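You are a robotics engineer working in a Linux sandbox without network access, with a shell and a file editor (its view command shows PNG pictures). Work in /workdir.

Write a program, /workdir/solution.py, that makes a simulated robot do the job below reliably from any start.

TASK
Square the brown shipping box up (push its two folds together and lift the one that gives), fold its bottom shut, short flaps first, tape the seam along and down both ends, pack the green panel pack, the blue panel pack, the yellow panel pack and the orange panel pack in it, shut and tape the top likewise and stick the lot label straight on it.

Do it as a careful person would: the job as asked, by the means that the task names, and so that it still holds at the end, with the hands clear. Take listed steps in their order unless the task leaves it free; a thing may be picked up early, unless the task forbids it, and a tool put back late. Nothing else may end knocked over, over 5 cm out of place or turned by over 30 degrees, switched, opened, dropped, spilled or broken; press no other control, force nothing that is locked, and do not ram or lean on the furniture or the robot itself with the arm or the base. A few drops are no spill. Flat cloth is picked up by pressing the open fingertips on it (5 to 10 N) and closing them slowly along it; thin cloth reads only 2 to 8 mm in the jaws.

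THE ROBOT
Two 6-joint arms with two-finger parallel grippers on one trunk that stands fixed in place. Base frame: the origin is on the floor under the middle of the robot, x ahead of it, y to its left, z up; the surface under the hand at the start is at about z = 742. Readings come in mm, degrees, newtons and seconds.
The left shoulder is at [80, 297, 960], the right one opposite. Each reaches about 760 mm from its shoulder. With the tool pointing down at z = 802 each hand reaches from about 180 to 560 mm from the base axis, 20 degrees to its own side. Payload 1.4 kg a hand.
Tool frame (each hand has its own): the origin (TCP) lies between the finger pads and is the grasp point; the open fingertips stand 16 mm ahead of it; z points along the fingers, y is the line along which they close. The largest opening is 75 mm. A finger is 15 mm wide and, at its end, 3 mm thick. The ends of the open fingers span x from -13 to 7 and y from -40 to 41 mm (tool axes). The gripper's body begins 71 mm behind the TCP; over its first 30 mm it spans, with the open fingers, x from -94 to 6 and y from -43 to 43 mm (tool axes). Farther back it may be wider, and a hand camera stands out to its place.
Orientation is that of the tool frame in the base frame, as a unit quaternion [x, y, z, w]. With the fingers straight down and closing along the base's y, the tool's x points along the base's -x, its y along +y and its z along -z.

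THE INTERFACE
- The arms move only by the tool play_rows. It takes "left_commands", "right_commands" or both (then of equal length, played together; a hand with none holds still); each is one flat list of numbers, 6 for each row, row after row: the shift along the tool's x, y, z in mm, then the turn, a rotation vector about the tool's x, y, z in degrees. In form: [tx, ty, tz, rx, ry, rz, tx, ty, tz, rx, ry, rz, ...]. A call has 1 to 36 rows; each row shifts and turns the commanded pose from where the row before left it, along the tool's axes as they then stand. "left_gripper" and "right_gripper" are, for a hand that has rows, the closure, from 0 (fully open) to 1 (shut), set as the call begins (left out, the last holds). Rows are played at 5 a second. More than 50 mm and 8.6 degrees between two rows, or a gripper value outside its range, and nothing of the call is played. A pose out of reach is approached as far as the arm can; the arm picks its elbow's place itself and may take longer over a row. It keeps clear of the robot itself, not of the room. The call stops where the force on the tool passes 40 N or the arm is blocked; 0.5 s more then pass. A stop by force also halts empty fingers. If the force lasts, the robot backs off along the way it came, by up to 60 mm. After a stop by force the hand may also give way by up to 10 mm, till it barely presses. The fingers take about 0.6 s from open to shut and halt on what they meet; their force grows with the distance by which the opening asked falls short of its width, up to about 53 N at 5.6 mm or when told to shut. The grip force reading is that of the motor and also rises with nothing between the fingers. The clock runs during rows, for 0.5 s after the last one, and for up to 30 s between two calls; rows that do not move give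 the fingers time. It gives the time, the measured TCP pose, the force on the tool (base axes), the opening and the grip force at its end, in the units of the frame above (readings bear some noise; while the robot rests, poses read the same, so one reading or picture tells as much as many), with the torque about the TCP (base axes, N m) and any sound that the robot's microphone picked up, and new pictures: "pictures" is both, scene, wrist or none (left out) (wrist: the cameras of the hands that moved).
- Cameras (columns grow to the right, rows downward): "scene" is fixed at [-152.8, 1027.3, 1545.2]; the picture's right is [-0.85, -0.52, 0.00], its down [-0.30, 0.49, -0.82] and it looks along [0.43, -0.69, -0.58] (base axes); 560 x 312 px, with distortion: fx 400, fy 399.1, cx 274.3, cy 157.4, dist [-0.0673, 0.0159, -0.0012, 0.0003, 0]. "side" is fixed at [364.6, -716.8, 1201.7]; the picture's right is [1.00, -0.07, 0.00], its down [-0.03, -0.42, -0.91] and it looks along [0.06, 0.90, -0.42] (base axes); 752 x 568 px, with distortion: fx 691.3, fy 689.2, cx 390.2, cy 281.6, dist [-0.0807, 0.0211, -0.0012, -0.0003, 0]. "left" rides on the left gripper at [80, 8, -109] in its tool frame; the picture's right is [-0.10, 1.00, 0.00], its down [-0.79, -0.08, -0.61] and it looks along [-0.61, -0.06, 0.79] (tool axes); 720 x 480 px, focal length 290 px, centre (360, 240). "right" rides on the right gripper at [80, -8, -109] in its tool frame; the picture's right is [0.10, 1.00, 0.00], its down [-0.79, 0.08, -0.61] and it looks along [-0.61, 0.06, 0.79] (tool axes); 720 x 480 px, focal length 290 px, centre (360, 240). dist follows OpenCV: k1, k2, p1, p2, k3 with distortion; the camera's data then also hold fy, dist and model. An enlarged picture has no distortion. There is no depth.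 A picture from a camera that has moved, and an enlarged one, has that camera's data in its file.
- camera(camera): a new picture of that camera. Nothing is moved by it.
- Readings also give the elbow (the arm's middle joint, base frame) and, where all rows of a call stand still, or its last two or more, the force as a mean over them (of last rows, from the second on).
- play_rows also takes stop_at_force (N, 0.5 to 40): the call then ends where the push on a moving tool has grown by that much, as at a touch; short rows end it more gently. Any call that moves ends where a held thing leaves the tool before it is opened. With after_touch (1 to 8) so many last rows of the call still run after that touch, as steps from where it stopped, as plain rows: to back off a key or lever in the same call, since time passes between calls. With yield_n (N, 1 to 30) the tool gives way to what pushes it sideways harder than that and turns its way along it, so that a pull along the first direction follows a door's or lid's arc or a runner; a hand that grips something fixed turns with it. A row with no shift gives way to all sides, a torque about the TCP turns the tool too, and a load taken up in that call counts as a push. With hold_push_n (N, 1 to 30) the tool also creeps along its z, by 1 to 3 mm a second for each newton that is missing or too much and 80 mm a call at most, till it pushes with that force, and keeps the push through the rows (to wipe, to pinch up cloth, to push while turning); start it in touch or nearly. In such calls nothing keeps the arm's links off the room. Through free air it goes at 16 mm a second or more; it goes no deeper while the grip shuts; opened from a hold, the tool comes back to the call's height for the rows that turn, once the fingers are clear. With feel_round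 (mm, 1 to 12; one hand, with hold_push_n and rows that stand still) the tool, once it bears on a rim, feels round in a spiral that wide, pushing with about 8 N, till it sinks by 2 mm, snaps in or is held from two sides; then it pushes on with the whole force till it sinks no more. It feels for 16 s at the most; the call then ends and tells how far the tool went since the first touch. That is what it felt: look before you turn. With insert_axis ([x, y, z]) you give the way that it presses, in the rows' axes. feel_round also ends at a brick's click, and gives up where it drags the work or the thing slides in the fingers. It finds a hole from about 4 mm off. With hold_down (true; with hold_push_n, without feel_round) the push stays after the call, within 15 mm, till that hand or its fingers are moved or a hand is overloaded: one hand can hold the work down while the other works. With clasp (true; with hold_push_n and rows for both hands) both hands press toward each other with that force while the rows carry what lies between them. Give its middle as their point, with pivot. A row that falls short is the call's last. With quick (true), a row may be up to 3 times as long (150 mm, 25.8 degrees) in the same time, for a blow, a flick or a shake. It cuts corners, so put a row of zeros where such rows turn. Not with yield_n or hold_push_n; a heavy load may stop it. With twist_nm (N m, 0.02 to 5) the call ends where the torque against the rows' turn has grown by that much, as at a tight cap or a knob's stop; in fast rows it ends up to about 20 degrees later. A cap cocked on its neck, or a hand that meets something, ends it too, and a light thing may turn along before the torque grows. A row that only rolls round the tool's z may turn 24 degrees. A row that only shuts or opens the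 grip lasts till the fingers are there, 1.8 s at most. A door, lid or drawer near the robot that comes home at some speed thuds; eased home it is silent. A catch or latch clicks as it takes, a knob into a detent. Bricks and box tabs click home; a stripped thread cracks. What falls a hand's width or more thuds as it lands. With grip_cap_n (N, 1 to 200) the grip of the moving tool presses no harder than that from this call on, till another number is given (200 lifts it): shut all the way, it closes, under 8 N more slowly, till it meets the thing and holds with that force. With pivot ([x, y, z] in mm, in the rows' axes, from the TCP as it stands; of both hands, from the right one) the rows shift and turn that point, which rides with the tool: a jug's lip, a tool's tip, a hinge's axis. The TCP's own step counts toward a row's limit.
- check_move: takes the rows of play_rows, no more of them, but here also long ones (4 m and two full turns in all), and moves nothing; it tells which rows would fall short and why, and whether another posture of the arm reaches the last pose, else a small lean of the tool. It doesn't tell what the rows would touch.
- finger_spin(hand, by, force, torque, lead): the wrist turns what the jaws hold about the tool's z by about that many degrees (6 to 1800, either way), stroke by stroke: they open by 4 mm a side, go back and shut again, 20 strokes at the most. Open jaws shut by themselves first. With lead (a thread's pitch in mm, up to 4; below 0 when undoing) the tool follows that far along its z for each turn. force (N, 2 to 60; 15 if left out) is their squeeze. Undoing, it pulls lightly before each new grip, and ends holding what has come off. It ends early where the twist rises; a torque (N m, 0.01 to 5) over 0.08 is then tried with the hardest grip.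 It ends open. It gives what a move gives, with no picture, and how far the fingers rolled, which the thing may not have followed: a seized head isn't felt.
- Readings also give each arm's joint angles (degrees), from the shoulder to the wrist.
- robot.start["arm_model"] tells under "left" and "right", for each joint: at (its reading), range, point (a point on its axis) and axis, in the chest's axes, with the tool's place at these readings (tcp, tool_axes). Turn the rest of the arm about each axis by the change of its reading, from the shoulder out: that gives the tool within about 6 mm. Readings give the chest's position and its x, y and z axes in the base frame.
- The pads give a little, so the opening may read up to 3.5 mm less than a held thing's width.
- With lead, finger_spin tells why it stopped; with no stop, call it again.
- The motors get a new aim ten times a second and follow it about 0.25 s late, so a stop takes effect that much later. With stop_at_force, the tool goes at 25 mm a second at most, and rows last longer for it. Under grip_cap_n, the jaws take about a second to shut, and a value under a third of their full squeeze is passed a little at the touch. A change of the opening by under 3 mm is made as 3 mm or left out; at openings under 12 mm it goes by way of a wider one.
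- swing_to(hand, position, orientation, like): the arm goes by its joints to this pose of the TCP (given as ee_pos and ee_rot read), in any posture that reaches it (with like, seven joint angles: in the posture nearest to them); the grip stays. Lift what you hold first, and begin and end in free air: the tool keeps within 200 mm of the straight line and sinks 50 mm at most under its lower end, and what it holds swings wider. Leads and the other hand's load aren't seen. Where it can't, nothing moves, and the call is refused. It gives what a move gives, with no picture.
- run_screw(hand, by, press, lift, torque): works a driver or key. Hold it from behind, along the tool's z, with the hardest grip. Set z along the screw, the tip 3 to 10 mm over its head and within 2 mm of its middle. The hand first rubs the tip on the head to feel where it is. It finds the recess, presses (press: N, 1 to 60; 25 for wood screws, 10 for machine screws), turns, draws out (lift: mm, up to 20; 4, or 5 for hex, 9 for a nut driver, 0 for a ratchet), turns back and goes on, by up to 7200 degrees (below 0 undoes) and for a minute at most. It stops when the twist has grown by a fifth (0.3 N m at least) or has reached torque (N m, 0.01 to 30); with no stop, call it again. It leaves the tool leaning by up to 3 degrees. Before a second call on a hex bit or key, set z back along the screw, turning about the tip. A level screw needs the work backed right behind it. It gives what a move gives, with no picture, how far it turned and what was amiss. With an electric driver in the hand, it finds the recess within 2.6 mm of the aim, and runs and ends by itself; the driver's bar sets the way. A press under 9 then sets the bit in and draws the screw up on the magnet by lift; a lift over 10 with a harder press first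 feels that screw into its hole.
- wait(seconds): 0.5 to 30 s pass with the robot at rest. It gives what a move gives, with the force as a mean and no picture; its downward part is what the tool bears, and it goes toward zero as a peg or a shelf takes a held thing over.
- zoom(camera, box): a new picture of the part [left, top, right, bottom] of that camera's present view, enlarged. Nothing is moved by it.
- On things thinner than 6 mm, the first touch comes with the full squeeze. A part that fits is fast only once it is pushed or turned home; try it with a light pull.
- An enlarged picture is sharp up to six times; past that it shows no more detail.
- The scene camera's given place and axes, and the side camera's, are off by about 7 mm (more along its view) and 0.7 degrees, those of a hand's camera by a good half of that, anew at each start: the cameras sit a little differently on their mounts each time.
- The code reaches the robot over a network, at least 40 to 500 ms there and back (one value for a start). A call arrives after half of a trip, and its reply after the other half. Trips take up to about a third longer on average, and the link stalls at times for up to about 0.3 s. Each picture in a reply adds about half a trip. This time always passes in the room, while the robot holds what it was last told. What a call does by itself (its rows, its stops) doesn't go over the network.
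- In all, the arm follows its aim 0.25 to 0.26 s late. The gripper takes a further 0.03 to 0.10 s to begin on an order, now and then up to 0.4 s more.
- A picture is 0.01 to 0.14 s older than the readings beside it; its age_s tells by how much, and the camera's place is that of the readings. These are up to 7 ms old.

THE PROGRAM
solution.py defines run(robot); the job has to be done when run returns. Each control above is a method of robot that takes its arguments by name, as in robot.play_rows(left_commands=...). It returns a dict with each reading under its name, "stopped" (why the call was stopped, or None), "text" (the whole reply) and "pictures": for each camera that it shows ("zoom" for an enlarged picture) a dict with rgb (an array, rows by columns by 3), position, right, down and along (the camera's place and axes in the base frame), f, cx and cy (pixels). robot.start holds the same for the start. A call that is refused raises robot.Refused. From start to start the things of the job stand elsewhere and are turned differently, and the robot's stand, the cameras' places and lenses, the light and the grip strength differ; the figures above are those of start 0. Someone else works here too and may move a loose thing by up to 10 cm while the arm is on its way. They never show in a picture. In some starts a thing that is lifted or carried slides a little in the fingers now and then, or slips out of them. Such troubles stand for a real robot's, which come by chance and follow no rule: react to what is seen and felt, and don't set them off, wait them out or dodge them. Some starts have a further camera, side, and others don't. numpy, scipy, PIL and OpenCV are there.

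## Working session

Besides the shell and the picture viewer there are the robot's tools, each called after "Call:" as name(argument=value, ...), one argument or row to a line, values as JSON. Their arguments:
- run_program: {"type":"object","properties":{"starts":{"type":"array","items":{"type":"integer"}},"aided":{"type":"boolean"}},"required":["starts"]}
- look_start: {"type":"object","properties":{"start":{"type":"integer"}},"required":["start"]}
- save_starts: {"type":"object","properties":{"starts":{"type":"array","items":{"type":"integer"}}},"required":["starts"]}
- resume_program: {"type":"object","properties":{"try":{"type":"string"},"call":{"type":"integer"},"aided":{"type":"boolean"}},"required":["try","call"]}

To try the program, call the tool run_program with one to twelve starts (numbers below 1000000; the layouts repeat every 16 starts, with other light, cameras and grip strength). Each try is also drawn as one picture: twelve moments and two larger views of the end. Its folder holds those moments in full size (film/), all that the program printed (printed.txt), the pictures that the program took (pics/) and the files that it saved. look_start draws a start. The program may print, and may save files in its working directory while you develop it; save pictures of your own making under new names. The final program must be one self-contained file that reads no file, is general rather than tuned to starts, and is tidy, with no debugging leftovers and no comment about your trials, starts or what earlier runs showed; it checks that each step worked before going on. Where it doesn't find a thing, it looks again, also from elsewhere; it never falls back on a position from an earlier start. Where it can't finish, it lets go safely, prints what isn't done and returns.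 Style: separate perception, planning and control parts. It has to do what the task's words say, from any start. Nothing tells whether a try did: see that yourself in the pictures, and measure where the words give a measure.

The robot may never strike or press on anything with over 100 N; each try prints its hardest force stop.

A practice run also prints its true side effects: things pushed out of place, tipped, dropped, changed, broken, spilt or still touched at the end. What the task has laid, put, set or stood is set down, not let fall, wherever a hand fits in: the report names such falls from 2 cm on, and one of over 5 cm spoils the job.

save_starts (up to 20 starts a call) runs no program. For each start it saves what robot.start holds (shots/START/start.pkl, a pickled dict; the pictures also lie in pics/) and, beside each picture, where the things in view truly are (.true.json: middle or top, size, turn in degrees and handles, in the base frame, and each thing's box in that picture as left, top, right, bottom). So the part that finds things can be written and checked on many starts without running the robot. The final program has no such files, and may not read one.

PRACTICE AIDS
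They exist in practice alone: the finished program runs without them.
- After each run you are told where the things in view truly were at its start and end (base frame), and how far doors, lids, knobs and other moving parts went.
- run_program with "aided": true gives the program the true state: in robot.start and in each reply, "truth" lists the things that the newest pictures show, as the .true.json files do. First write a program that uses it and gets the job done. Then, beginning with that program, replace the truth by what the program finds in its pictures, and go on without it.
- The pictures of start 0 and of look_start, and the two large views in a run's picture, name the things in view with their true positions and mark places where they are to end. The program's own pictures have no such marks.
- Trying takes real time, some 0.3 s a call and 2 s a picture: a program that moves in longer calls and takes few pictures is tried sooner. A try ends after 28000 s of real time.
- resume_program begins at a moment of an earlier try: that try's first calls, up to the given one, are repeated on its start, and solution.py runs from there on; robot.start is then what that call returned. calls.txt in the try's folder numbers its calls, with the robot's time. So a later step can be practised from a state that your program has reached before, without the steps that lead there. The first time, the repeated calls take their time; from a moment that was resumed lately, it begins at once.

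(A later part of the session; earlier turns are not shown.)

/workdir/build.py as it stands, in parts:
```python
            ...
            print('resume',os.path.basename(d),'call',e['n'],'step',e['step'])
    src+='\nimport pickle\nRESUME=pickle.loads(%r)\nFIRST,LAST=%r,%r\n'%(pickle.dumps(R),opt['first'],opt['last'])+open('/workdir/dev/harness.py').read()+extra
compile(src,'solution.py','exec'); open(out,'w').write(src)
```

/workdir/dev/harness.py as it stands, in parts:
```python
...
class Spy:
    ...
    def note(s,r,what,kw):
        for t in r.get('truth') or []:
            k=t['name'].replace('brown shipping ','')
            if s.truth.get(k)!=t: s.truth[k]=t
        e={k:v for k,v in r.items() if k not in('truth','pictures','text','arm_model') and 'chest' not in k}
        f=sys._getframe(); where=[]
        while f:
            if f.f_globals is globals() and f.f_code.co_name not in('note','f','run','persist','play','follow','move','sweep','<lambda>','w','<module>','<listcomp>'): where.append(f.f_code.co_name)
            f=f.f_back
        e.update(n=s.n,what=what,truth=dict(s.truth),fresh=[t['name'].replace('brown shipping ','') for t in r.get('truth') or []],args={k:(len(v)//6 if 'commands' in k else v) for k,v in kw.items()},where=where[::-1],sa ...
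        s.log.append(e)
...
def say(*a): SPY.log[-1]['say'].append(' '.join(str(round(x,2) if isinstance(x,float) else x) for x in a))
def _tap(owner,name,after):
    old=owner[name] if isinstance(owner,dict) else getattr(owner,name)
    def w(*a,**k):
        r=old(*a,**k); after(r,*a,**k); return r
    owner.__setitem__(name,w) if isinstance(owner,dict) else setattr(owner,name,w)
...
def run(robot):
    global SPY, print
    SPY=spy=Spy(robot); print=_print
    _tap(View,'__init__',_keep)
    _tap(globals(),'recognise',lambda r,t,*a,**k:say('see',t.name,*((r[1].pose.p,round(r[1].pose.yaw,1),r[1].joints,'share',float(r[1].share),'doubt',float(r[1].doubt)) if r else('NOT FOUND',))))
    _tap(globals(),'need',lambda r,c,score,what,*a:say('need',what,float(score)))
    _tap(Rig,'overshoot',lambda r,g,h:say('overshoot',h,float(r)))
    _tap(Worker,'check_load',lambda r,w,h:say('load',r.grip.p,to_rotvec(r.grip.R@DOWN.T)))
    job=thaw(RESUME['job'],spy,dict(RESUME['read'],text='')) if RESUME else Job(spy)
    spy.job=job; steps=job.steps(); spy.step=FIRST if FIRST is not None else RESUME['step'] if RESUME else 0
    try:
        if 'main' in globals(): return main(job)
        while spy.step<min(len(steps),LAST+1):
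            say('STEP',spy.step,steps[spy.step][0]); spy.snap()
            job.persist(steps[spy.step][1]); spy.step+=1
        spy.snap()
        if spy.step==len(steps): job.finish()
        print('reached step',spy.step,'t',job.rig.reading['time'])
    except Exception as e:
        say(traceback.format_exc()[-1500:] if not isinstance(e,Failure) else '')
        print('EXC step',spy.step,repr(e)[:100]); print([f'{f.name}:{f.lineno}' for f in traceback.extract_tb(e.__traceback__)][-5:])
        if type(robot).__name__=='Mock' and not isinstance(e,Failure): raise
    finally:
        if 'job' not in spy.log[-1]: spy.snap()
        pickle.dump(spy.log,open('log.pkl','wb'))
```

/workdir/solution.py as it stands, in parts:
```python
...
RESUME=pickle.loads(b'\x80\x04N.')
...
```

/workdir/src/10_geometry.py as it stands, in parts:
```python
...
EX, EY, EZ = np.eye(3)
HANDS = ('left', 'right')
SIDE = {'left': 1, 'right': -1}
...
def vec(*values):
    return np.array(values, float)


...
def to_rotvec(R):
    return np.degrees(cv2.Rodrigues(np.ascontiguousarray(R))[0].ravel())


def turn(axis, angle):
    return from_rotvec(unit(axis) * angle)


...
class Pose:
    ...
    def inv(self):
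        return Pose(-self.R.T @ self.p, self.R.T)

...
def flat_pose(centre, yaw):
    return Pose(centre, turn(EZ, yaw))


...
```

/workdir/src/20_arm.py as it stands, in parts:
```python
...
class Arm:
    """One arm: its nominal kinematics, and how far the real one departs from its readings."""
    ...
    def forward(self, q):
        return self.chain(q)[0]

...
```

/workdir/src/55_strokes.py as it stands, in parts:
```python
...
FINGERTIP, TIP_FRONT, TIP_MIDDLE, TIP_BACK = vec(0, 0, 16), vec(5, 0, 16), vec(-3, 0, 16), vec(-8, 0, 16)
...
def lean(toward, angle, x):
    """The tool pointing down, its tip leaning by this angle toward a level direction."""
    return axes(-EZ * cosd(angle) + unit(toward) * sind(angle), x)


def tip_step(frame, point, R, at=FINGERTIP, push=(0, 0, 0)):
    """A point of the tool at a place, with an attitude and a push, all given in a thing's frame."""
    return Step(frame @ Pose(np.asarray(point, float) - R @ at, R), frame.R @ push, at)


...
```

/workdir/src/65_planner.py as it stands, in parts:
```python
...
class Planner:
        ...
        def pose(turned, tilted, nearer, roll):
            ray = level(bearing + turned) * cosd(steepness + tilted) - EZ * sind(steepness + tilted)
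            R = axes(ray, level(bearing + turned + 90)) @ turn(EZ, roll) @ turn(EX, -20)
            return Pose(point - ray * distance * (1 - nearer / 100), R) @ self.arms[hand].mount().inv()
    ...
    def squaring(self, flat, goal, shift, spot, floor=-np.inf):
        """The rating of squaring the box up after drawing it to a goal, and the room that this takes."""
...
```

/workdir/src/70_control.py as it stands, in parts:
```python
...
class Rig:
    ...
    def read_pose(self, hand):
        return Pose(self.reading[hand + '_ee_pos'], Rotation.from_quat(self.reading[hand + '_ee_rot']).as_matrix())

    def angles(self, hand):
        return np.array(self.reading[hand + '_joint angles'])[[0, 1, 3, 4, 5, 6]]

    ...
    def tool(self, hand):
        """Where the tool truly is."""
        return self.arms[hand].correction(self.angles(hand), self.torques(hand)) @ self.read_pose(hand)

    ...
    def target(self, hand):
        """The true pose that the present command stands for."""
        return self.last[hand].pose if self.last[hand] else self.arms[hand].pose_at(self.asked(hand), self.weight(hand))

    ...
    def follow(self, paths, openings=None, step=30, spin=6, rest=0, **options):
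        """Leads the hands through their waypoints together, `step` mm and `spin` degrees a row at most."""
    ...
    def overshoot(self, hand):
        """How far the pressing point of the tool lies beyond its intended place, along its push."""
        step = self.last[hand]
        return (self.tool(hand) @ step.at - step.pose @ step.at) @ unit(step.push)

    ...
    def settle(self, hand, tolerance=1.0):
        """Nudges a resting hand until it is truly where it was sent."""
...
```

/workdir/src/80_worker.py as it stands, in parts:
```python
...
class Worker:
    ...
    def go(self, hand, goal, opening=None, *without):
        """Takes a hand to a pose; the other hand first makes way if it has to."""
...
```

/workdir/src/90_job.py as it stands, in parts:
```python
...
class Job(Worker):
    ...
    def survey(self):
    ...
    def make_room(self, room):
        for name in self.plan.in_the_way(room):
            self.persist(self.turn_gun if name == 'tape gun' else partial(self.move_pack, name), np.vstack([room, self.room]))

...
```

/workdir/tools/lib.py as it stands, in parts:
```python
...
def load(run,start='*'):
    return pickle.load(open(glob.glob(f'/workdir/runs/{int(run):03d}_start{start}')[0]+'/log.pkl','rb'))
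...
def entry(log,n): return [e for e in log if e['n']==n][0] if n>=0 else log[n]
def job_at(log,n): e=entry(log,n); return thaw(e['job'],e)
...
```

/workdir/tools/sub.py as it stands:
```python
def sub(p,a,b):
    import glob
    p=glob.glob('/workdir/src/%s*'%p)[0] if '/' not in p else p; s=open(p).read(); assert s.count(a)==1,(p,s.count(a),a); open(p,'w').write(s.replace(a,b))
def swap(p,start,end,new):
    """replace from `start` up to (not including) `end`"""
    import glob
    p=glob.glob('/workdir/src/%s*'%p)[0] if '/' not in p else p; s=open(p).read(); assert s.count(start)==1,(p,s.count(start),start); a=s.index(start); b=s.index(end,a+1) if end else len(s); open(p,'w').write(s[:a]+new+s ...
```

View /workdir/runs/061_start31/film.png

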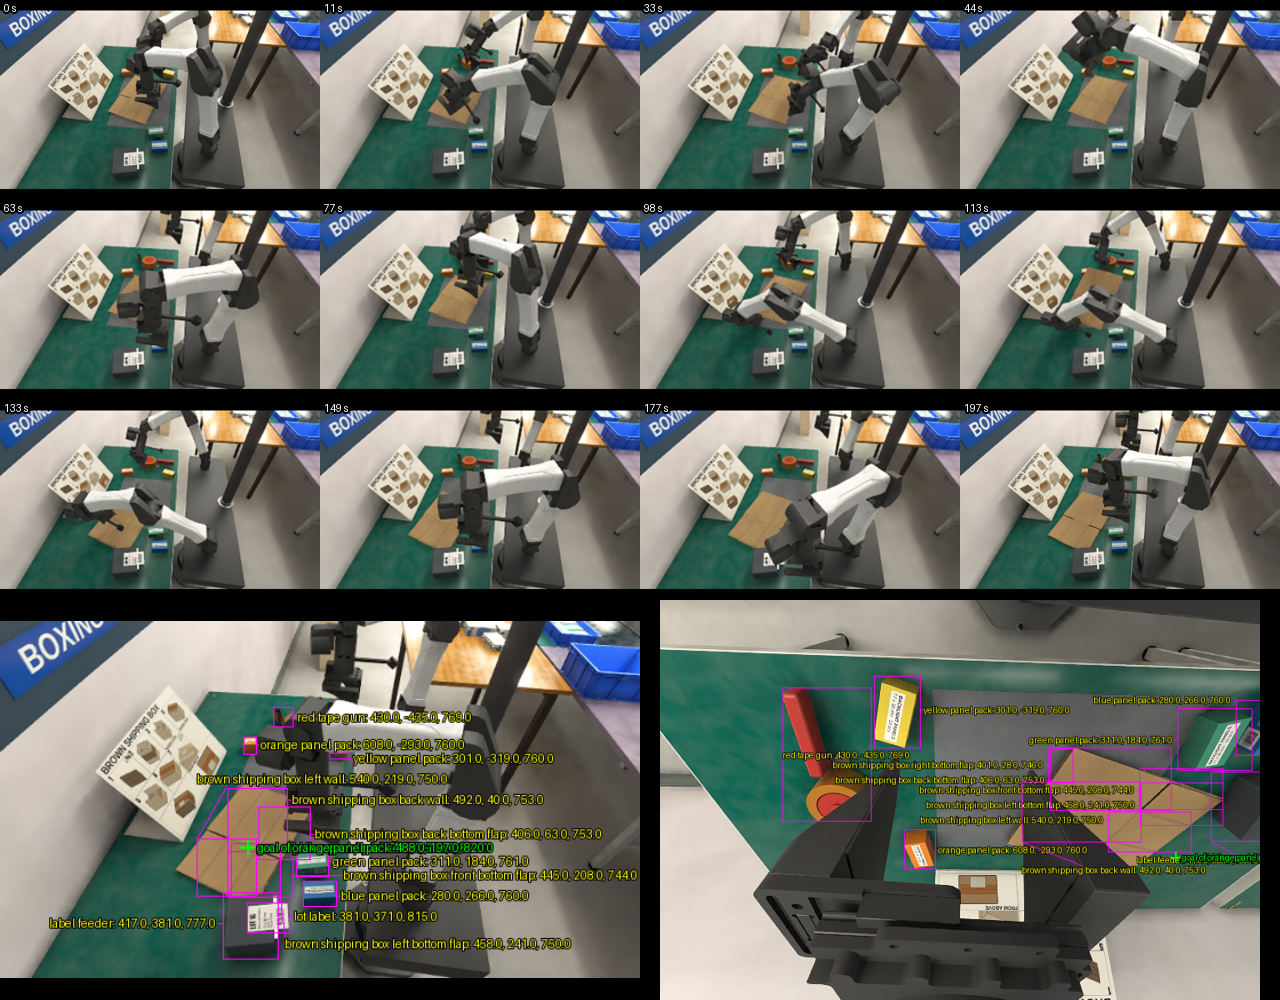

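```bash
cd /workdir && tools/tr.py 61 32 121 128 -a -h | cut -c1-210;  tools/tr.py 61 29 81 85 -a -h | cut -c1-180; tools/tr.py 61 29 94 100 -a -h | cut -c1-180; tools/tr.py 61 31 42 49 -a -h | cut -c1-180; cat runs/008*/printed.txt runs/009*/printed.txt runs/010*/printed.txt | cut -c1-190 | head -60; cat dev/e4.py | cut -c1-200
```

```text
121 215s open_sleeve>go>travel L  l[435,239,781] F[-2,-1,1] w0.0 box(430,105,744)y-94 t0 w2 B0/-0/0/0 T0/-0/0/0
122 218s open_sleeve>go>travel R  r[408,-176,785] F[-3,1,0] w0.0 
123 220s square>open_sleeve>shift L  l[438,239,762] F[0,0,1] w0.0  stopped:stopped in row 7 (left hand): the force on the tool changed by as much
124 222s square>open_sleeve>shift R  r[409,-176,763] F[0,0,0] w0.0  stopped:stopped in row 8 (right hand): the force on the tool changed by as muc
125 230s square>open_sleeve LR  l[439,240,761] F[0,7,4] w0.0 r[413,-120,878] F[-2,-19,5] w0.0 box(437,124,778)y-95 t17 w2 B0/-0/0/0 T0/-0/0/0
126 231s square>open_sleeve LR  l[439,241,762] F[1,8,4] w0.0 r[415,-118,880] F[-4,-19,4] w0.0 box(438,126,778)y-94 t18 w2 B0/-0/0/0 T0/-0/0/0
127 233s square>open_sleeve LR  l[441,238,761] F[1,0,0] w0.0 r[406,-128,892] F[1,0,-1] w0.0 box(437,118,744)y-97 t0 w2 B0/-0/0/0 T0/-0/0/0 stopped:stopped in row 10 (left hand): the force on the tool passed its
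       PRINT Trying again: the left hand stopped short (stopped in row 10 (left hand): the force on the tool passed its limit at 40 N (the readings are from after the stop); the commanded pose is now the measur
128 235s back_off LR  l[433,253,801] F[-1,0,0] w0.0 r[406,-144,934] F[2,0,-1] w0.0 box(436,117,744)y-96 t0 w2 B0/-0/0/0 T0/-0/0/0
       need look at the work 20.0
81 165s open_sleeve>go>travel L  l[446,148,776] F[-2,0,2] w0.0 box(446,20,744)y-93 t0 w2 B0/-0/0/0 T0/-0/0/0
82 167s open_sleeve>go>travel R  r[430,-260,784] F[-1,0,0] w0.0 
83 169s square>open_sleeve>shift L  l[445,149,752] F[0,0,0] w0.0  stopped:stopped in row 7 (left hand): the force on the tool changed by as much
84 172s square>open_sleeve>shift R  r[430,-260,761] F[1,0,0] w0.0  stopped:stopped in row 8 (right hand): the force on the tool changed by as muc
85 176s square>open_sleeve LR  l[445,146,752] F[0,0,-1] w0.0 r[433,-239,834] F[-3,0,0] w0.0 box(446,20,744)y-93 t0 w2 B0/0/0/0 T0/0/0/0 stopped:stopped in row 21 (right hand): the 
       PRINT Trying again: the left hand stopped short (stopped in row 21 (right hand): the force on the tool passed its limit at 40 N (the readings are from after the stop); the c
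94 194s square>open_sleeve>shift L  l[456,160,752] F[0,0,0] w0.0 box(446,20,744)y-93 t0 w2 B0/0/0/0 T0/0/0/0 stopped:stopped in row 7 (left hand): the force on the tool changed by 
95 196s square>open_sleeve>shift R  r[441,-251,760] F[2,-1,2] w0.0  stopped:stopped in row 7 (right hand): the force on the tool changed by as muc
96 204s square>open_sleeve LR  l[464,168,752] F[-1,8,4] w0.0 r[449,-189,881] F[-2,-18,6] w0.0 
97 205s square>open_sleeve LR  l[463,165,752] F[-3,21,11] w0.0 r[447,-190,884] F[1,-11,3] w0.0 
98 208s square>open_sleeve R  r[468,-189,865] F[0,-24,7] w0.0 
99 212s square>open_sleeve L  l[460,265,868] F[0,6,-1] w0.0 
100 216s square>open_sleeve R  r[435,-81,781] F[-2,-13,-3] w0.0 
42 98s open_sleeve>go>travel L  l[509,137,777] F[-3,0,1] w0.0 box(482,4,744)y-103 t0 w2 B0/-0/0/0 T0/-0/0/0
43 101s open_sleeve>go>travel R  r[419,-264,778] F[0,0,1] w0.0 
44 102s square>open_sleeve>shift L  l[508,137,769] F[0,0,-1] w0.0  stopped:stopped in row 3 (left hand): the force on the tool changed by as much
45 105s square>open_sleeve>shift R  r[418,-264,755] F[1,0,-1] w0.0  stopped:stopped in row 8 (right hand): the force on the tool changed by as muc
46 113s square>open_sleeve LR  l[520,151,764] F[0,9,5] w0.0 r[440,-191,871] F[-4,-14,3] w0.0 
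47 116s square>open_sleeve LR  l[526,96,775] F[4,9,6] w0.0 r[431,-215,875] F[0,-7,0] w0.0 
48 119s square>open_sleeve R  r[434,-196,850] F[-4,-14,2] w0.0 box(482,4,744)y-103 t0 w2 B0/-0/-0/0 T0/-0/0/0
49 123s square>open_sleeve L  l[519,191,887] F[-4,-1,-1] w0.0 box(482,4,744)y-103 t0 w2 B-0/-0/0/0 T0/-0/0/0
  SOUND 1 left_grasp_force: 39
  SOUND 2 left_grasp_force: 38
[2] t=3.5 above | l [440.2 240.2 780.2] lag[-0.7  0.8 -1.9] F[-1.7 -1.2  1.3] w0.0 | r [ 410.5 -172.9  783.5] lag[ 0.  -0.2 -2. ] F[ 1.3 -0.3  1.4] w0.0
  STOP 3 stopped in row 9 (left hand): the force on the tool changed by as much as was asked; the commanded pose now li
  SOUND 3 left_grasp_force: 38
[3] t=6.0  | l [438.9 241.1 751.7] lag[ 0.6 -0.1 -0. ] F[ 0.8 -0.1  0.5] w0.0 | r [ 410.6 -172.4  783.9] lag[ 0.  -0.6 -2.4] F[-0.1  0.4  0.2] w0.0
  STOP 4 stopped in row 7 (right hand): the force on the tool changed by as much as was asked; the commanded pose now l
  SOUND 4 left_grasp_force: 38
[4] t=8.0  | l [439.1 240.6 751.6] lag[0.5 0.4 0.1] F[ 0.5  0.2 -0.1] w0.0 | r [ 411.  -172.1  762.5] lag[-0.5 -1.  -1. ] F[ 0.  -0.5  0.2] w0.0
tip z [np.float64(740.2886547601626), np.float64(748.0312172042132)]
  SOUND 5 left_grasp_force: 38
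[5] t=10.1 pinch | l [437.8 233.4 751. ] lag[ 0.7 -7.4  2.3] F[-3.7  1.2  1.4] w0.0 | r [ 411.5 -153.9  761. ] lag[0.9 7.8 0.5] F[-0.5 -2.1  0.5] w0.0
   [6]  bB0 fB0 lB0 rB-0 bT0 fT0 lT0 bw178 lw2 rw2 [430.0, 114.0, 745.0] -94.0 1
  SOUND 7 left_grasp_force: 38
[8] t=13.0 25 | l [437.9 233.4 751.2] lag[ 0.5 -7.4  2.1] F[0.1 3.4 0.9] w0.0 | r [ 409.9 -150.1  805.7] lag[ 3.4 15.5 10.3] F[ 0.5 -3.  -0.4] w0.0
   [8]  bB0 fB0 lB0 rB-0 bT0 fT0 lT0 rT-0 bw178 lw2 rw2 [429.0, 114.0, 756.0] -95.0 7
  SOUND 9 left_grasp_force: 38
[10] t=17.5 70 | l [438.  233.9 751.2] lag[ 0.5 -7.9  2.1] F[-0.9  3.6  1.7] w0.0 | r [416.6 -73.6 888.3] lag[ 1.9 13.2 -3.6] F[-0.3 -6.2  4.3] w0.0
   [10]  bB0 fB0 lB0 rB-0 bT0 fT0 lT0 rT-0 bw117 lw63 rw63 [429.0, 114.0, 744.0] -94.0 0
  SOUND 11 left_grasp_force: 38
[12] t=21.2 105 | l [437.9 233.8 751.2] lag[ 0.5 -7.8  2.1] F[-0.2  2.1  1.4] w0.0 | r [425.4  22.1 901.4] lag[ -1.3  -2.3 -13.8] F[-1.5 -1.7  2.1] w0.0
   [12]  bB0 fB0 lB0 rB-0 bT0 fT0 lT0 rT-0 bw77 lw103 rw103 [429.0, 114.0, 745.0] -94.0 1
  SOUND 13 left_grasp_force: 38
[14] t=22.8 down | l [437.9 233.8 751.2] lag[ 0.5 -7.8  2.1] F[1.4 2.1 1.4] w0.0 | r [429.1  24.9 900.2] lag[ -5.2  -7.6 -22.2] F[ 0.2 -0.2  5.5] w0.0
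   [14]  bB0 fB0 lB0 rB-0 bT0 fT0 lT0 rT-0 bw76 lw104 rw104 [429.0, 114.0, 745.0] -94.0 1
  SOUND 15 left_grasp_force: 38
[16] t=24.9 left away | l [438.8 246.5 759.4] lag[ 1.  -0.5 -0.1] F[-0.2 -0.6  0.4] w0.0 | r [429.1  24.9 900.3] lag[ -5.2  -7.6 -22.3] F[ 0.5 -0.1  3.8] w0.0
   [16]  bB0 fB0 lB-0 rB-0 bT0 fT0 lT-0 rT-0 bw77 lw103 rw103 [429.0, 114.0, 744.0] -94.0 0
  UNREACH left 5 6 [454.2 353.4 885.5] [-21.3  69.2  33.8 104.5  48.6 -29.3] -16.5
  SOUND 17 left_grasp_force: 38
   [18]  bB0 fB0 lB-0 rB-0 bT0 fT0 lT-0 rT-0 bw77 lw103 rw103 [429.0, 114.0, 744.0] -94.0 0
  SOUND 19 left_grasp_force: 38
[20] t=28.7 120 | l [444.8 322.2 837.3] lag[ 2.8 33.5 32.1] F[ 0.4 -0.1  0.2] w0.0 | r [429.2  56.4 888.5] lag[ -3.2  -9.1 -23. ] F[-1.1 -0.4  3.3] w0.0
   [20]  bB0 fB0 lB-0 rB-0 bT0 fT0 lT-0 rT-0 bw64 lw116 rw116 [429.0, 114.0, 744.0] -94.0 0
  SOUND 21 left_grasp_force: 38
[22] t=30.6 135 | l [444.8 322.2 837.3] lag[ 2.8 33.5 32.1] F[0.5 0.2 0.8] w0.0 | r [431.1  85.  869.9] lag[ -3.3 -11.8 -24.3] F[-0.2  0.3  4.1] w0.0
   [22]  bB0 fB0 lB1 rB-0 bT0 fT0 lT-0 rT-0 bw50 lw130 rw130 [429.0, 113.0, 744.0] -94.0 0
  SOUND 23 left_grasp_force: 38
[24] t=32.2 147 | l [444.1 324.4 835.9] lag[ 3.4 31.2 33.4] F[-0.9  0.  -0.5] w0.0 | r [435.1  96.  859.7] lag[ -6.1  -6.4 -34.3] F[-3.2 -4.4  7.8] w0.0
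   [24]  bB0 fB0 lB2 rB-0 bT0 fT0 lT-0 rT-0 bw45 lw135 rw135 [433.0, 113.0, 744.0] -93.0 0
  SOUND 25 left_grasp_force: 38
[26] t=37.8 back | l [444.2 324.4 836. ] lag[ 3.3 31.2 33.3] F[-0.3 -0.1  0.3] w0.0 | r [423.7 -29.8 903.5] lag[ -3.9 -11.8 -18.8] F[0.1 1.8 4.6] w0.0
   [26]  bB0 fB0 lB1 rB-0 bT0 fT0 lT-0 rT-0 bw92 lw88 rw88 [428.0, 102.0, 744.0] -94.0 0
  STOP 3 stopped in row 8 (left hand): the force on the tool changed by as much as was asked; the commanded pose now li
  STOP 4 stopped in row 7 (right hand): the force on the tool changed by as much as was asked; the commanded pose now l
tip z [np.float64(741.1013162902659), np.float64(747.4759419242919)]
[5] t=10.0 pinch | l [436.  233.4 752. ] lag[ 0.1 -7.2  1.1] F[-0.2  3.2  1. ] w0.0 | r [ 411.2 -154.3  761. ] lag[1.3 8.2 0.5] F[-1.4 -2.4 -0.4] w0.0
[7] t=17.1 80 | l [436.1 233.6 751.9] lag[ 0.1 -7.5  1.2] F[1.1 4.2 2.7] w0.0 | r [418.2 -43.2 900.7] lag[  1.8   5.2 -10.2] F[-1.7 -3.6  3.7] w0.0
   [7]  bB-0 fB0 lB-0 rB-0 bT-0 fT0 lT-0 rT-0 bw102 lw78 rw78 [429.0, 112.0, 745.0] -95.0 1
[9] t=20.6 shift | l [444.  150.8 753.4] lag[-14.8 -24.4   2.7] F[-0.3  6.2 -0.7] w0.0 | r [ 413.5 -140.   895.4] lag[-0.5  2.2 -4.9] F[-0.3 -3.8  4.6] w0.0
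   [9]  bB-0 fB0 lB-0 rB-0 bT-0 fT0 lT-0 rT-0 bw110 lw70 rw70 [435.0, 33.0, 745.0] -98.0 1
   [11]  bB-0 fB0 lB-0 rB-0 bT0 fT0 lT0 rT-0 bw79 lw101 rw101 [431.0, 24.0, 747.0] -98.0 2
[15] t=31.1 147 | l [332.2 327.2 899.8] lag[-2.1  2.9  0.3] F[ 1.3 -0.1 -0.7] w0.0 | r [427.9  -0.7 859.8] lag[ -5.9  -9.5 -34.5] F[-1.6 -2.6  8.6] w0.0
   [15]  bB0 fB0 lB-0 rB0 bT0 fT0 lT-0 rT0 bw45 lw102 rw135 [428.0, 16.0, 744.0] -95.0 0
[17] t=34.2 back | l [332.2 327.2 899.8] lag[-2.1  2.9  0.3] F[ 1.1 -0.6  0.3] w0.0 | r [418.  -74.9 900.9] lag[-1.  -6.1 -7.8] F[1.7 1.5 1.7] w0.0
   [17]  bB0 fB0 lB-0 rB0 bT0 fT0 lT-0 rT0 bw74 lw102 rw106 [421.0, 10.0, 744.0] -95.0 0
   [19] free bB0 fB0 lB-0 rB0 bT0 fT0 lT-0 rT0 bw97 lw102 rw83 [421.0, 10.0, 744.0] -95.0 0
   [22]  bB0 fB0 lB-0 rB1 bT-0 fT0 lT-0 rT1 bw164 lw16 rw16 [425.0, 63.0, 744.0] -88.0 1
[24] t=43.3 clasp | l [431.1 126.2 819.6] lag[ 0.6  0.2 -1. ] F[-0.1 -0.3 -0.4] w75.0 | r [ 412.4 -107.   822.8] lag[-1.   0.5 -4.1] F[ 0.4 -0.7  1.6] w74.4
   [24]  bB0 fB0 lB-0 rB1 bT-0 fT0 lT-0 rT1 bw166 lw14 rw14 [429.0, 85.0, 744.0] -90.0 0
def main(g):
    g.known(); B=g.flat(); O=B.p; u,v=B.R[:,0],B.R[:,1]
    Rl=lean(u,45,-v)
    R=lambda t: lean(-u,t,-v)
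    g.jump(left=tip(O-u*125+EZ*100,Rl),right=tip(O+u*272+EZ*120,R(25)),grips={'left':1,'right':1})
    g.follow({'left':[tip(O-u*125+EZ*25,Rl)],'right':[tip(O+u*272+EZ*25,R(25))]}); g.show('above')
    g.move('left',tip(O-u*125-EZ*15,Rl),step=5,stop_at_force=4); g.show()
    g.move('right',tip(O+u*272-EZ*15,R(25)),step=5,stop_at_force=4); g.show()
    print('tip z',[(g.tool(h)@(0,0,16))[2] for h in HANDS])
    g.follow({'left':[tip(O-u*110+EZ*0,Rl)],'right':[tip(O+u*245+EZ*5,R(25))]},step=4); g.show('pinch'); g.cam(); g.state()
    H=O+u*110+EZ*3
    def arc(a,r=135): return tip(H+r*(u*cosd(a)+EZ*sind(a)),R(25+min(a,90)/6))
    a0=0
    for a in (25,70,105):
        g.move('right',*[arc(x) for x in np.arange(a0+2.5,a+.1,2.5)]); g.cam(); g.show(a); g.state(); a0=a
    g.move('right',arc(105,125),step=3); g.cam(); g.show('down'); g.state()
    g.shift('left',-u*20+EZ*6,step=4); g.cam(); g.show('left away'); g.state()
    g.shift('left',-u*110+EZ*110); g.cam(); g.state()
    for a in (120,135,147):
        g.move('right',*[arc(x,125) for x in np.arange(a0+3,a+.1,3)]); g.cam(); g.show(a); g.state(); a0=a
    g.move('right',*[arc(x,130) for x in np.arange(144,75,-3)]); g.cam(); g.show('back'); g.state()cat: 'runs/008*/printed.txt': No such file or directory
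```

```bash
cd /workdir && python3 - <<'E'
exec(open('tools/lib.py').read())
for st,ns in ((32,(121,123,124,125,141,142,143,159,160)),(29,(82,83,84,94,95,96)),(31,(43,44,45,46))):
  L=load(61,st)
  for n in ns:
    j=job_at(L,n); g=j.rig; B=j.scene['box'].pose.inv()
    print(st,n,*[f"{h[0]} tip {B@(g.tool(h)@FINGERTIP)} aim-read {g.aim[h].p-g.read_pose(h).p}" for h in HANDS],g.angles('left'))
print(entry(load(61,32),123)['stopped'])
L=load(10); print([ (e['n'],e['left_joint angles']) for e in L[2:6]])
E
ls runs/061_start32/film/
```

```text
32 121 l tip [-125.3   -3.5   22.9] aim-read [ 3.5 -0.5 -0.8] r tip [ 273.7 -208.   257.9] aim-read [ 1.5 -1.5 -1.6] [ -8.5  51.   91.1  43.3  42.3 -13. ]
32 123 l tip [-126.    -1.3    3.8] aim-read [ 1.2 -0.9 -1.7] r tip [274.   -0.1  25.4] aim-read [ 0.2  1.7 -3.1] [ -8.6  54.2  90.1  41.3  42.2 -13.1]
32 124 l tip [-126.    -1.5    3.8] aim-read [ 1.4 -0.9 -1.7] r tip [273.7   0.6   3.7] aim-read [-0.6  1.5 -6.2] [ -8.6  54.2  90.1  41.3  42.2 -13.1]
32 125 l tip [-127.4    0.5    3. ] aim-read [ -1.4 -16.1  -0.4] r tip [223.7  -0.5 115.5] aim-read [ 3.3 69.5 20.5] [ -8.5  53.3  91.5  39.   43.4 -10.4]
32 141 l tip [-125.    -1.    22.1] aim-read [ 1.5  0.3 -0.2] r tip [271.4  -0.2  21.5] aim-read [-0.1 -0.8  0.5] [-8.3 51.2 90.6 40.3 42.8 -9. ]
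32 142 l tip [-125.8   -0.1    3.5] aim-read [ 0.7 -0.4 -0. ] r tip [271.   -0.2  21.1] aim-read [ 0.  -1.3  0.9] [-8.5 54.  90.2 38.  42.6 -9.1]
32 143 l tip [-125.5   -1.     3.7] aim-read [ 1.4 -0.1 -0.3] r tip [271.1   1.5   2.3] aim-read [-1.6 -1.2 -0.2] [-8.4 54.1 90.1 38.2 42.7 -9.1]
32 159 l tip [-125.1    0.6   24. ] aim-read [ 0.1  0.2 -2. ] r tip [273.   -3.4  21.7] aim-read [3.3 0.6 0.4] [-8.3 51.7 89.1 41.  42.5 -8.7]
32 160 l tip [-125.7   -0.2    3.5] aim-read [ 0.6 -0.6 -0.1] r tip [273.   -3.5  21.6] aim-read [3.3 0.7 0.5] [-8.5 54.7 89.1 38.3 42.2 -8.7]
29 82 l tip [-123.5    0.4   25. ] aim-read [-0.2  1.6 -2.9] r tip [270.6  -4.1  25.3] aim-read [ 4.1 -1.7 -2.9] [ 5.1 46.1 99.6 21.4 47.8  8.6]
29 83 l tip [-124.1   -1.5   -0.1] aim-read [1.4 0.9 0.1] r tip [270.9  -4.5  25.4] aim-read [ 4.5 -1.5 -3. ] [ 5.  49.9 99.7 18.  47.6  8.6]
29 84 l tip [-123.8   -1.6   -0.1] aim-read [1.5 1.2 0.1] r tip [270.4  -4.    3.2] aim-read [ 3.9 -1.9 -5.6] [ 5.1 49.9 99.7 18.  47.7  8.7]
29 94 l tip [-125.4   -1.8    0.1] aim-read [ 1.7 -0.4  0. ] r tip [272.   -3.3  23.9] aim-read [ 3.4 -0.4 -1.7] [ 3.3 51.7 95.8 21.5 47.1  6.4]
29 95 l tip [-125.5   -1.9    0.1] aim-read [ 1.8 -0.5  0. ] r tip [271.6  -1.9   2. ] aim-read [ 2.1 -0.7 -0.2] [ 3.3 51.7 95.8 21.5 47.1  6.4]
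29 96 l tip [-134.8    6.3   -0.3] aim-read [ -6.6 -23.2  -0.2] r tip [211.7   4.6 122.5] aim-read [-1.3 64.9 12.6] [ 2.7 51.1 96.  20.2 49.7  9.1]
31 43 l tip [-126.4    0.9   24.2] aim-read [-1.2 -1.  -2.2] r tip [272.1   1.   24.5] aim-read [-0.5  0.1 -2.4] [  6.3  61.6  67.3  43.3  44.5 -12.5]
31 44 l tip [-126.1   -0.4   15.6] aim-read [ 0.1 -1.  -0.1] r tip [272.    0.9  24.6] aim-read [-0.5 -0.  -2.5] [  6.4  62.6  67.5  42.4  44.5 -12.4]
31 45 l tip [-125.7   -0.9   16.2] aim-read [ 0.6 -0.7 -0.6] r tip [272.2   0.3   1. ] aim-read [ 0.2  0.1 -1.1] [  6.4  62.6  67.5  42.6  44.3 -12.4]
31 46 l tip [-142.4    8.6   10.8] aim-read [-14.5 -29.1  -8.1] r tip [198.5   4.2 116.3] aim-read [ 8.7 53.3 15.3] [  5.   61.9  69.1  38.5  46.6 -10. ]
stopped in row 7 (left hand): the force on the tool changed by as much as was asked; the commanded pose now lies on the row's line, as far along as the tool got
[(2, [-8.7, 50.5, 0.0, 89.3, 44.8, 42.4, -13.4]), (3, [-8.8, 54.3, 0.0, 89.7, 41.1, 42.4, -13.5]), (4, [-8.7, 54.3, 0.0, 89.7, 41.1, 42.4, -13.5]), (5, [-7.8, 53.3, 0.0, 91.7, 38.2, 42.5, -11.3])]
00_0s.png
01_17s.png
02_43s.png
03_63s.png
04_79s.png
05_105s.png
06_126s.png
07_160s.png
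08_191s.png
09_230s.png
10_285s.png
11_326s.png
```

```bash
cd /workdir && python3 - <<'E'
exec(open('tools/lib.py').read())
for s in [0,1,2,3,116,117,118,119,128,132,133]:
    r=pickle.load(open(f'shots/{s}/start.pkl','rb'))
    print(s,r['chest position'],np.round(to_rotvec(np.array(r['chest axes'])),2),*[np.array(r[h+'_ee_pos'])-Arm(h).forward(np.array(r[h+'_joint angles'])[[0,1,3,4,5,6]]).p for h in HANDS])
for run,st in ((61,32),(61,29),(61,31),(61,25),(10,0),(60,17)):
  L=[e for e in load(run,st) if 'left_ee_pos' in e]
  for h in HANDS:
    d=np.array([np.array(r[h+'_ee_pos'])-Arm(h).forward(np.array(r[h+'_joint angles'])[[0,1,3,4,5,6]]).p for r in L]); print(run,st,h,d.mean(0),d.min(0),d.max(0))
r=entry(load(61,32),123); print(r['left_joint angles'],r['left_ee_pos'],r['left_elbow']); r=load(10)[3]; print(r['left_joint angles'],r['left_ee_pos'],r['left_elbow'],r['chest position'])
E
```

```text
0 [-0.1, -0.1, 959.9] [0. 0. 0.] [ 0.  -0.1  0.5] [-0.3 -0.2 -0.2]
1 [0.1, -0.2, 960.0] [0. 0. 0.] [ 0.2 -0.1 -0. ] [-0.2  0.2 -0.1]
2 [-0.0, -0.1, 959.9] [0. 0. 0.] [ 0. -0. -0.] [-0.1  0.  -0.3]
3 [0.0, 0.0, 960.0] [0. 0. 0.] [0.3 0.3 0.3] [-0.1 -0.1  0.1]
116 [-0.1, -0.0, 959.9] [0. 0. 0.] [ 0.3  0.2 -0.1] [0.5 0.  0.5]
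117 [0.0, 0.2, 960.0] [0. 0. 0.] [ 0.4 -0.2  0.1] [ 0.2 -0.1  0.2]
118 [0.0, 0.0, 960.1] [0. 0. 0.] [-0.4  0.  -0. ] [0.1 0.2 0.2]
119 [-0.1, 0.0, 960.0] [0. 0. 0.] [ 0.4 -0.3 -0.1] [-0.4 -0.2 -0.1]
128 [-0.0, -0.2, 959.9] [0. 0. 0.] [-0.1 -0.1 -0. ] [-0.2 -0.4 -0.3]
132 [-0.1, -0.1, 960.1] [0. 0. 0.] [ 0.2 -0.2  0.2] [-0.  -0.1 -0.2]
133 [0.1, 0.1, 959.9] [ 0.  0. -0.] [-0.1 -0.1 -0.1] [-0.1  0.4  0.1]
61 32 left [0. 0. 0.] [-0.6 -0.6 -0.6] [0.5 0.5 0.6]
61 32 right [ 0.1 -0.   0. ] [-0.4 -0.5 -0.6] [0.6 0.5 0.6]
61 29 left [-0.  0. -0.] [-0.7 -0.5 -0.5] [0.7 0.5 0.7]
61 29 right [0.  0.1 0. ] [-0.4 -0.4 -0.5] [0.7 0.5 0.5]
61 31 left [ 0.  -0.1 -0. ] [-0.3 -0.6 -0.7] [0.3 0.4 0.4]
61 31 right [0. 0. 0.] [-0.5 -0.5 -0.4] [0.5 0.5 0.6]
61 25 left [-0.  -0.1  0. ] [-0.5 -0.5 -0.6] [0.5 0.5 0.6]
61 25 right [-0.   0.1  0. ] [-0.5 -0.6 -0.8] [0.4 0.6 0.6]
10 0 left [ 0.1 -0.   0.1] [-0.3 -0.4 -0.2] [0.4 0.3 0.5]
10 0 right [-0.   0.1  0.1] [-0.5 -0.4 -0.6] [0.3 0.4 0.5]
60 17 left [ 0. -0.  0.] [-0.3 -0.5 -0.3] [0.3 0.5 0.5]
60 17 right [0.1 0.1 0.1] [-0.2 -0.4 -0.3] [0.4 0.4 0.6]
[-8.6, 54.2, 0.0, 90.1, 41.3, 42.2, -13.1] [437.6, 239.3, 762.4] [292.1, 335.2, 1113.9]
[-8.8, 54.3, 0.0, 89.7, 41.1, 42.4, -13.5] [440.6, 241.3, 762.1] [291.9, 335.9, 1113.9] [-0.1, -0.1, 959.9]
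```

```bash
cd /workdir && python3 - <<'E'
exec(open('tools/sub.py').read())
sub('dev/harness.py',"    _tap(View,'__init__',_keep)\n","    _tap(View,'__init__',_keep)\n    if robot.start.get('truth'): _tap(Rig,'look',lambda r,*a:spy.step and spy.camera(camera='scene'))\n")
sub('dev/harness.py',"e={k:v for k,v in r.items() if","e={k:v for k,v in {**(s.job.rig.reading if s.job and what in('camera','zoom') else {}),**r}.items() if")
E
cat > dev/x1.py <<'E'
def tflat():
    t=SPY.truth['box']; return flat_pose((*t['centre'][:2],742),t['yaw'])
def main(job):
    if not RESUME: job.survey()
    SPY.step=1; rig=job.rig; SPY.camera(camera='scene'); job.make_room(job.plan.squaring(job.scene['box'].pose,job.scene['box'].pose,0,job.spot)[1]); say('STEP 1 x')
    def at(B,h,away,z,att,F=0,down=0):
        lam,roll,yaw=att; n=SIDE[h]*EX
        return tip_step(B,vec(-110 if h=='left' else 260,0,z)-n*away,turn(EZ,yaw*SIDE[h])@turn(EX,roll)@lean(n,lam,-EY),TIP_FRONT,n*F-EZ*down)
    for A,zs in ((dict(left=(30,12,15),right=(30,12,15)),(0,2,4,6,8,10)),(dict(left=(20,12,15),right=(45,12,15)),(0,2,4,6,8)),(dict(left=(45,12,0),right=(30,12,15)),(0,3,5,7))):
        B=tflat(); job.scene['box'].pose=B
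        for h in HANDS: job.go(h,at(B,h,15,25,A[h]),0)
        rig.follow({h:[at(B,h,15,0,A[h]),at(B,h,15,0,A[h],0,4)] for h in HANDS},step=7,rest=1)
        fl={h:-rig.overshoot(h) for h in HANDS}; print(A,[round(x,1) for x in fl.values()])
        for zr in zs:
            B=tflat(); Z=dict(left=fl['left'],right=fl['right']+zr); D=dict(left=1,right=0)
            rig.follow({h:[at(B,h,12,Z[h],A[h],0,D[h])] for h in HANDS},step=7); rig.settle('right',.6)
            dz=(rig.target('right')@TIP_FRONT)[2]-742-Z['right']; Z['right']+=dz
            o='z%d'%zr
            for F in (1,3,5,7,10,13,17):
                rig.follow({h:[at(B,h,2,Z[h],A[h],F,D[h])] for h in HANDS},step=4)
                T=SPY.truth; o+=' %d:%.0f/%d'%(F,T['box right wall']['now'],T['box']['tilt'])
                if F==1: o+='(%.1f)'%((rig.tool('right')@TIP_FRONT)[2]-742-fl['right'])
                if T['box right wall']['now']>5 or T['box']['tilt']>6 or rig.overshoot('left')+rig.overshoot('right')>12: break
            print(o,'ov %.0f %.0f'%(rig.overshoot('left'),rig.overshoot('right')))
            rig.follow({h:[at(B,h,2,Z[h],A[h]),at(B,h,15,Z[h],A[h])] for h in HANDS},step=7)
            if SPY.truth['box right wall']['now']>2.3: print('rest',SPY.truth['box right wall']['now'])
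E
./build.py dev/x1.py
```

```text
(no output)
```

Call:
run_program(
  starts=[31,32],
  aided=true,
)

```text
start 31: the program ran to its end; ended at 313 s after 170 calls; force stops 0; side effects: none; picture: runs/062_start31/film.png
truly, at the start (base frame, mm): green panel pack middle [311.0, 184.0, 761.0], turned -165.0 degrees; brown shipping box inside top [438.0, 14.0, 820.0], turned -103.0 degrees; blue panel pack middle [280.0, 266.0, 760.0], turned 12.0 degrees; yellow panel pack middle [301.0, -319.0, 760.0], turned -15.0 degrees; orange panel pack middle [608.0, -293.0, 760.0], turned 13.0 degrees; lot label middle [381.0, 371.0, 815.0], turned -75.0 degrees; brown shipping box back bottom flap middle [361.0, -122.0, 753.0], turned to 0.0 degrees (shut 90.0, open 0.0); brown shipping box right bottom flap middle [357.0, -157.0, 746.0], turned to -0.0 degrees (shut 90.0, open 0.0); brown shipping box left bottom flap middle [407.0, 57.0, 750.0], turned to 0.0 degrees (shut 90.0, open 0.0); brown shipping box back wall middle [447.0, -142.0, 753.0], turned to 178.0 degrees (shut 90.0, open 0.0); brown shipping box front bottom flap middle [395.0, 24.0, 744.0], turned to 0.0 degrees (shut 90.0, open 0.0); brown shipping box right wall middle [439.0, -177.0, 746.0], turned to 2.0 degrees (shut 90.0, open 0.0); brown shipping box left wall middle [490.0, 38.0, 750.0], turned to 2.0 degrees (shut 90.0, open 0.0); brown shipping box back top flap middle [534.0, -163.0, 753.0], turned to 0.0 degrees (shut 90.0, open 0.0); brown shipping box right top flap middle [522.0, -196.0, 746.0], turned to -0.0 degrees (shut 90.0, open 0.0); label feeder middle [417.0, 381.0, 777.0], turned -75.0 degrees
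truly, at the end (base frame, mm): green panel pack middle [311.0, 184.0, 761.0], turned -165.0 degrees; brown shipping box inside top [428.0, 0.0, 820.0], turned -99.0 degrees; blue panel pack middle [280.0, 266.0, 760.0], turned 12.0 degrees; yellow panel pack middle [301.0, -319.0, 760.0], turned -15.0 degrees; orange panel pack middle [608.0, -293.0, 760.0], turned 13.0 degrees; lot label middle [381.0, 371.0, 815.0], turned -75.0 degrees; brown shipping box right wall middle [443.0, -190.0, 746.0], turned to 2.0 degrees (shut 90.0, open 0.0); brown shipping box left wall middle [477.0, 28.0, 750.0], turned to 2.0 degrees (shut 90.0, open 0.0); brown shipping box right bottom flap middle [359.0, -176.0, 746.0], turned to 0.0 degrees (shut 90.0, open 0.0); brown shipping box back wall middle [448.0, -155.0, 753.0], turned to 178.0 degrees (shut 90.0, open 0.0); brown shipping box right top flap middle [527.0, -203.0, 746.0], turned to 0.0 degrees (shut 90.0, open 0.0); brown shipping box left top flap middle [561.0, 15.0, 750.0], turned to 0.0 degrees (shut 90.0, open 0.0); brown shipping box back bottom flap middle [361.0, -141.0, 753.0], turned to 0.0 degrees (shut 90.0, open 0.0); brown shipping box left bottom flap middle [393.0, 41.0, 750.0], turned to 0.0 degrees (shut 90.0, open 0.0); brown shipping box back top flap middle [536.0, -169.0, 753.0], turned to 0.0 degrees (shut 90.0, open 0.0); red tape gun middle [430.0, -435.0, 769.0], turned -1.0 degrees
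truly, parts that move: brown shipping box back bottom flap turns from 90 (shut) to 0 (open) degrees: 0 at the start, 0 to 0 on the way, 0 at the end; brown shipping box right bottom flap turns from 90 (shut) to 0 (open) degrees: -0 at the start, -0 to -0 on the way, 0 at the end; brown shipping box left bottom flap turns from 90 (shut) to 0 (open) degrees: 0 at the start, 0 to 0 on the way, 0 at the end; brown shipping box back wall turns from 90 (shut) to 0 (open) degrees: 178 at the start, 177.2 to 178 on the way, 178 at the end; brown shipping box front bottom flap turns from 90 (shut) to 0 (open) degrees: 0 at the start, 0 to 0 on the way, 0 at the end; brown shipping box right wall turns from 90 (shut) to 0 (open) degrees: 2 at the start, 2 to 2.8 on the way, 2 at the end; brown shipping box left wall turns from 90 (shut) to 0 (open) degrees: 2 at the start, 2 to 2.8 on the way, 2 at the end; brown shipping box back top flap turns from 90 (shut) to 0 (open) degrees: 0 at the start, 0 to 0 on the way, 0 at the end
[58] {'left': (30, 12, 15), 'right': (30, 12, 15)} [np.float64(1.7), np.float64(1.1)]
[68] z0 1:2/0(1.0) 3:2/0 5:2/0 7:2/0 10:2/0 13:2/0 17:2/0 ov 4 2
[77] z2 1:2/0(2.5) 3:2/0 5:2/0 7:2/0 10:2/0 13:2/0 17:2/0 ov 4 2
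[88] z4 1:2/0(6.8) 3:2/0 5:2/0 7:2/0 10:2/0 13:2/0 17:3/0 ov 4 3
[99] z6 1:2/0(6.9) 3:2/0 5:2/0 7:2/0 10:2/0 13:2/0 17:3/0 ov 3 3
[106] z8 1:2/0(10.0) 3:2/0 5:2/0 ov 22 19
[112] z10 1:2/0(12.2) 3:2/0 ov 11 11
[116] {'left': (20, 12, 15), 'right': (45, 12, 15)} [np.float64(1.4), np.float64(8.6)]
[120] z0 1:2/0(2.1) 3:2/0 ov 12 9
[126] z2 1:2/0(4.9) 3:2/0 ov 14 9
[132] z4 1:2/0(6.0) 3:2/0 ov 13 8
[137] z6 1:2/0(7.4) 3:2/0 ov 15 8
[143] z8 1:2/0(10.6) 3:2/0 ov 14 9
[147] {'left': (45, 12, 0), 'right': (30, 12, 15)} [np.float64(2.0), np.float64(8.6)]
[151] z0 1:2/0(1.6) 3:2/0 ov 10 10
[157] z3 1:2/0(6.7) 3:2/0 ov 9 11
[163] z5 1:2/0(7.6) 3:2/0 ov 9 10
[169] z7 1:2/0(9.4) 3:2/0 ov 9 10

start 32: the program ran to its end; ended at 349 s after 207 calls; force stops 0; side effects: none; picture: runs/062_start32/film.png
truly, at the start (base frame, mm): brown shipping box middle [430.0, 105.0, 744.0], turned -94.0 degrees; green panel pack middle [298.0, 418.0, 760.0], turned -43.0 degrees; brown shipping box inside top [385.0, 108.0, 820.0], turned -94.0 degrees; blue panel pack middle [335.0, 299.0, 760.0], turned 27.0 degrees; yellow panel pack middle [322.0, -218.0, 761.0], turned -16.0 degrees; orange panel pack middle [494.0, -202.0, 760.0], turned 10.0 degrees; lot label middle [397.0, 425.0, 815.0], turned -84.0 degrees; brown shipping box left bottom flap middle [348.0, 147.0, 750.0], turned to 0.0 degrees (shut 90.0, open 0.0); brown shipping box back bottom flap middle [330.0, -38.0, 753.0], turned to 0.0 degrees (shut 90.0, open 0.0); brown shipping box front bottom flap middle [341.0, 112.0, 744.0], turned to 0.0 degrees (shut 90.0, open 0.0); brown shipping box right bottom flap middle [331.0, -73.0, 746.0], turned to -0.0 degrees (shut 90.0, open 0.0);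 brown shipping box left wall middle [433.0, 140.0, 750.0], turned to 2.0 degrees (shut 90.0, open 0.0); brown shipping box back wall middle [418.0, -44.0, 753.0], turned to 178.0 degrees (shut 90.0, open 0.0); brown shipping box right wall middle [415.0, -80.0, 746.0], turned to 2.0 degrees (shut 90.0, open 0.0); label feeder middle [434.0, 429.0, 777.0], turned -84.0 degrees; brown shipping box left top flap middle [517.0, 133.0, 750.0], turned to 0.0 degrees (shut 90.0, open 0.0)
truly, at the end (base frame, mm): brown shipping box middle [411.0, -20.0, 744.0], turned -90.0 degrees; green panel pack middle [298.0, 418.0, 760.0], turned -43.0 degrees; brown shipping box inside top [366.0, -21.0, 820.0], turned -90.0 degrees; blue panel pack middle [335.0, 299.0, 760.0], turned 27.0 degrees; yellow panel pack middle [313.0, -301.0, 760.0], turned 0.0 degrees; orange panel pack middle [498.0, -442.0, 760.0], turned -17.0 degrees; lot label middle [397.0, 425.0, 815.0], turned -84.0 degrees; red tape gun middle [465.0, -339.0, 769.0], turned -1.0 degrees; brown shipping box left wall middle [410.0, 15.0, 750.0], turned to 2.0 degrees (shut 90.0, open 0.0); brown shipping box right wall middle [412.0, -206.0, 746.0], turned to 2.0 degrees (shut 90.0, open 0.0); brown shipping box left top flap middle [495.0, 16.0, 750.0], turned to 0.1 degrees (shut 90.0, open 0.0); brown shipping box right top flap middle [497.0, -205.0, 746.0], turned to -0.1 degrees (shut 90.0, open 0.0); brown shipping box left bottom flap middle [325.0, 14.0, 750.0], turned to 0.0 degrees (shut 90.0, open 0.0); brown shipping box right bottom flap middle [327.0, -206.0, 747.0], turned to 0.3 degrees (shut 90.0, open 0.0); brown shipping box back wall middle [412.0, -170.0, 753.0], turned to 178.0 degrees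 (shut 90.0, open 0.0); brown shipping box front top flap middle [499.0, -20.0, 744.0], turned to 0.0 degrees (shut 90.0, open 0.0)
truly, parts that move: brown shipping box left bottom flap turns from 90 (shut) to 0 (open) degrees: 0 at the start, 0 to 0 on the way, 0 at the end; brown shipping box back bottom flap turns from 90 (shut) to 0 (open) degrees: 0 at the start, 0 to 0 on the way, 0 at the end; brown shipping box front bottom flap turns from 90 (shut) to 0 (open) degrees: 0 at the start, 0 to 0 on the way, 0 at the end; brown shipping box right bottom flap turns from 90 (shut) to 0 (open) degrees: -0 at the start, -0 to 0.4 on the way, 0.3 at the end; brown shipping box left wall turns from 90 (shut) to 0 (open) degrees: 2 at the start, 2 to 3.5 on the way, 2 at the end; brown shipping box back wall turns from 90 (shut) to 0 (open) degrees: 178 at the start, 176.5 to 178 on the way, 178 at the end; brown shipping box right wall turns from 90 (shut) to 0 (open) degrees: 2 at the start, 2 to 3.5 on the way, 2 at the end; brown shipping box left top flap turns from 90 (shut) to 0 (open) degrees: 0 at the start, 0 to 0.1 on the way, 0.1 at the end
[60] {'left': (30, 12, 15), 'right': (30, 12, 15)} [np.float64(3.6), np.float64(2.7)]
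[70] z0 1:2/0(-0.2) 3:2/0 5:2/0 7:2/0 10:2/0 13:2/0 17:2/0 ov 10 -7
[81] z2 1:2/0(4.0) 3:2/0 5:2/0 7:2/0 10:2/0 13:2/0 17:2/0 ov 0 2
[92] z4 1:2/0(5.3) 3:2/0 5:2/0 7:2/0 10:2/0 13:2/0 17:2/0 ov -0 2
[103] z6 1:2/0(8.6) 3:2/0 5:2/0 7:2/0 10:2/0 13:3/0 17:4/0 ov 0 3
[114] z8 1:2/0(9.2) 3:2/0 5:2/0 7:2/0 10:2/0 13:2/0 17:2/0 ov 0 3
[125] z10 1:2/0(9.1) 3:2/0 5:2/0 7:2/0 10:2/0 13:2/0 17:3/0 ov -0 3
[129] {'left': (20, 12, 15), 'right': (45, 12, 15)} [np.float64(3.4), np.float64(11.6)]
[138] z0 1:2/0(1.1) 3:2/0 5:2/0 7:2/0 10:2/0 13:2/3 ov 57 41
[142] z2 1:2/0(14.9) 3:2/0 ov 6 12
[147] z4 1:2/0(12.3) 3:2/0 5:2/0 ov 4 16
[152] z6 1:2/0(12.8) 3:2/0 5:2/0 ov 3 18
[159] z8 1:2/0(7.1) 3:2/0 5:2/0 ov 3 17
[163] {'left': (45, 12, 0), 'right': (30, 12, 15)} [np.float64(3.8), np.float64(4.9)]
[173] z0 1:2/0(0.5) 3:2/0 5:2/0 7:2/0 10:2/0 13:2/0 17:2/0 ov -1 4
[184] z3 1:2/0(3.6) 3:2/0 5:2/0 7:2/0 10:2/0 13:2/0 17:2/0 ov -2 6
[195] z5 1:2/0(6.3) 3:2/0 5:2/0 7:2/0 10:2/0 13:2/0 17:2/0 ov -2 6
[206] z7 1:2/0(6.9) 3:2/0 5:2/0 7:2/0 10:2/0 13:3/0 17:3/0 ov -1 5
```

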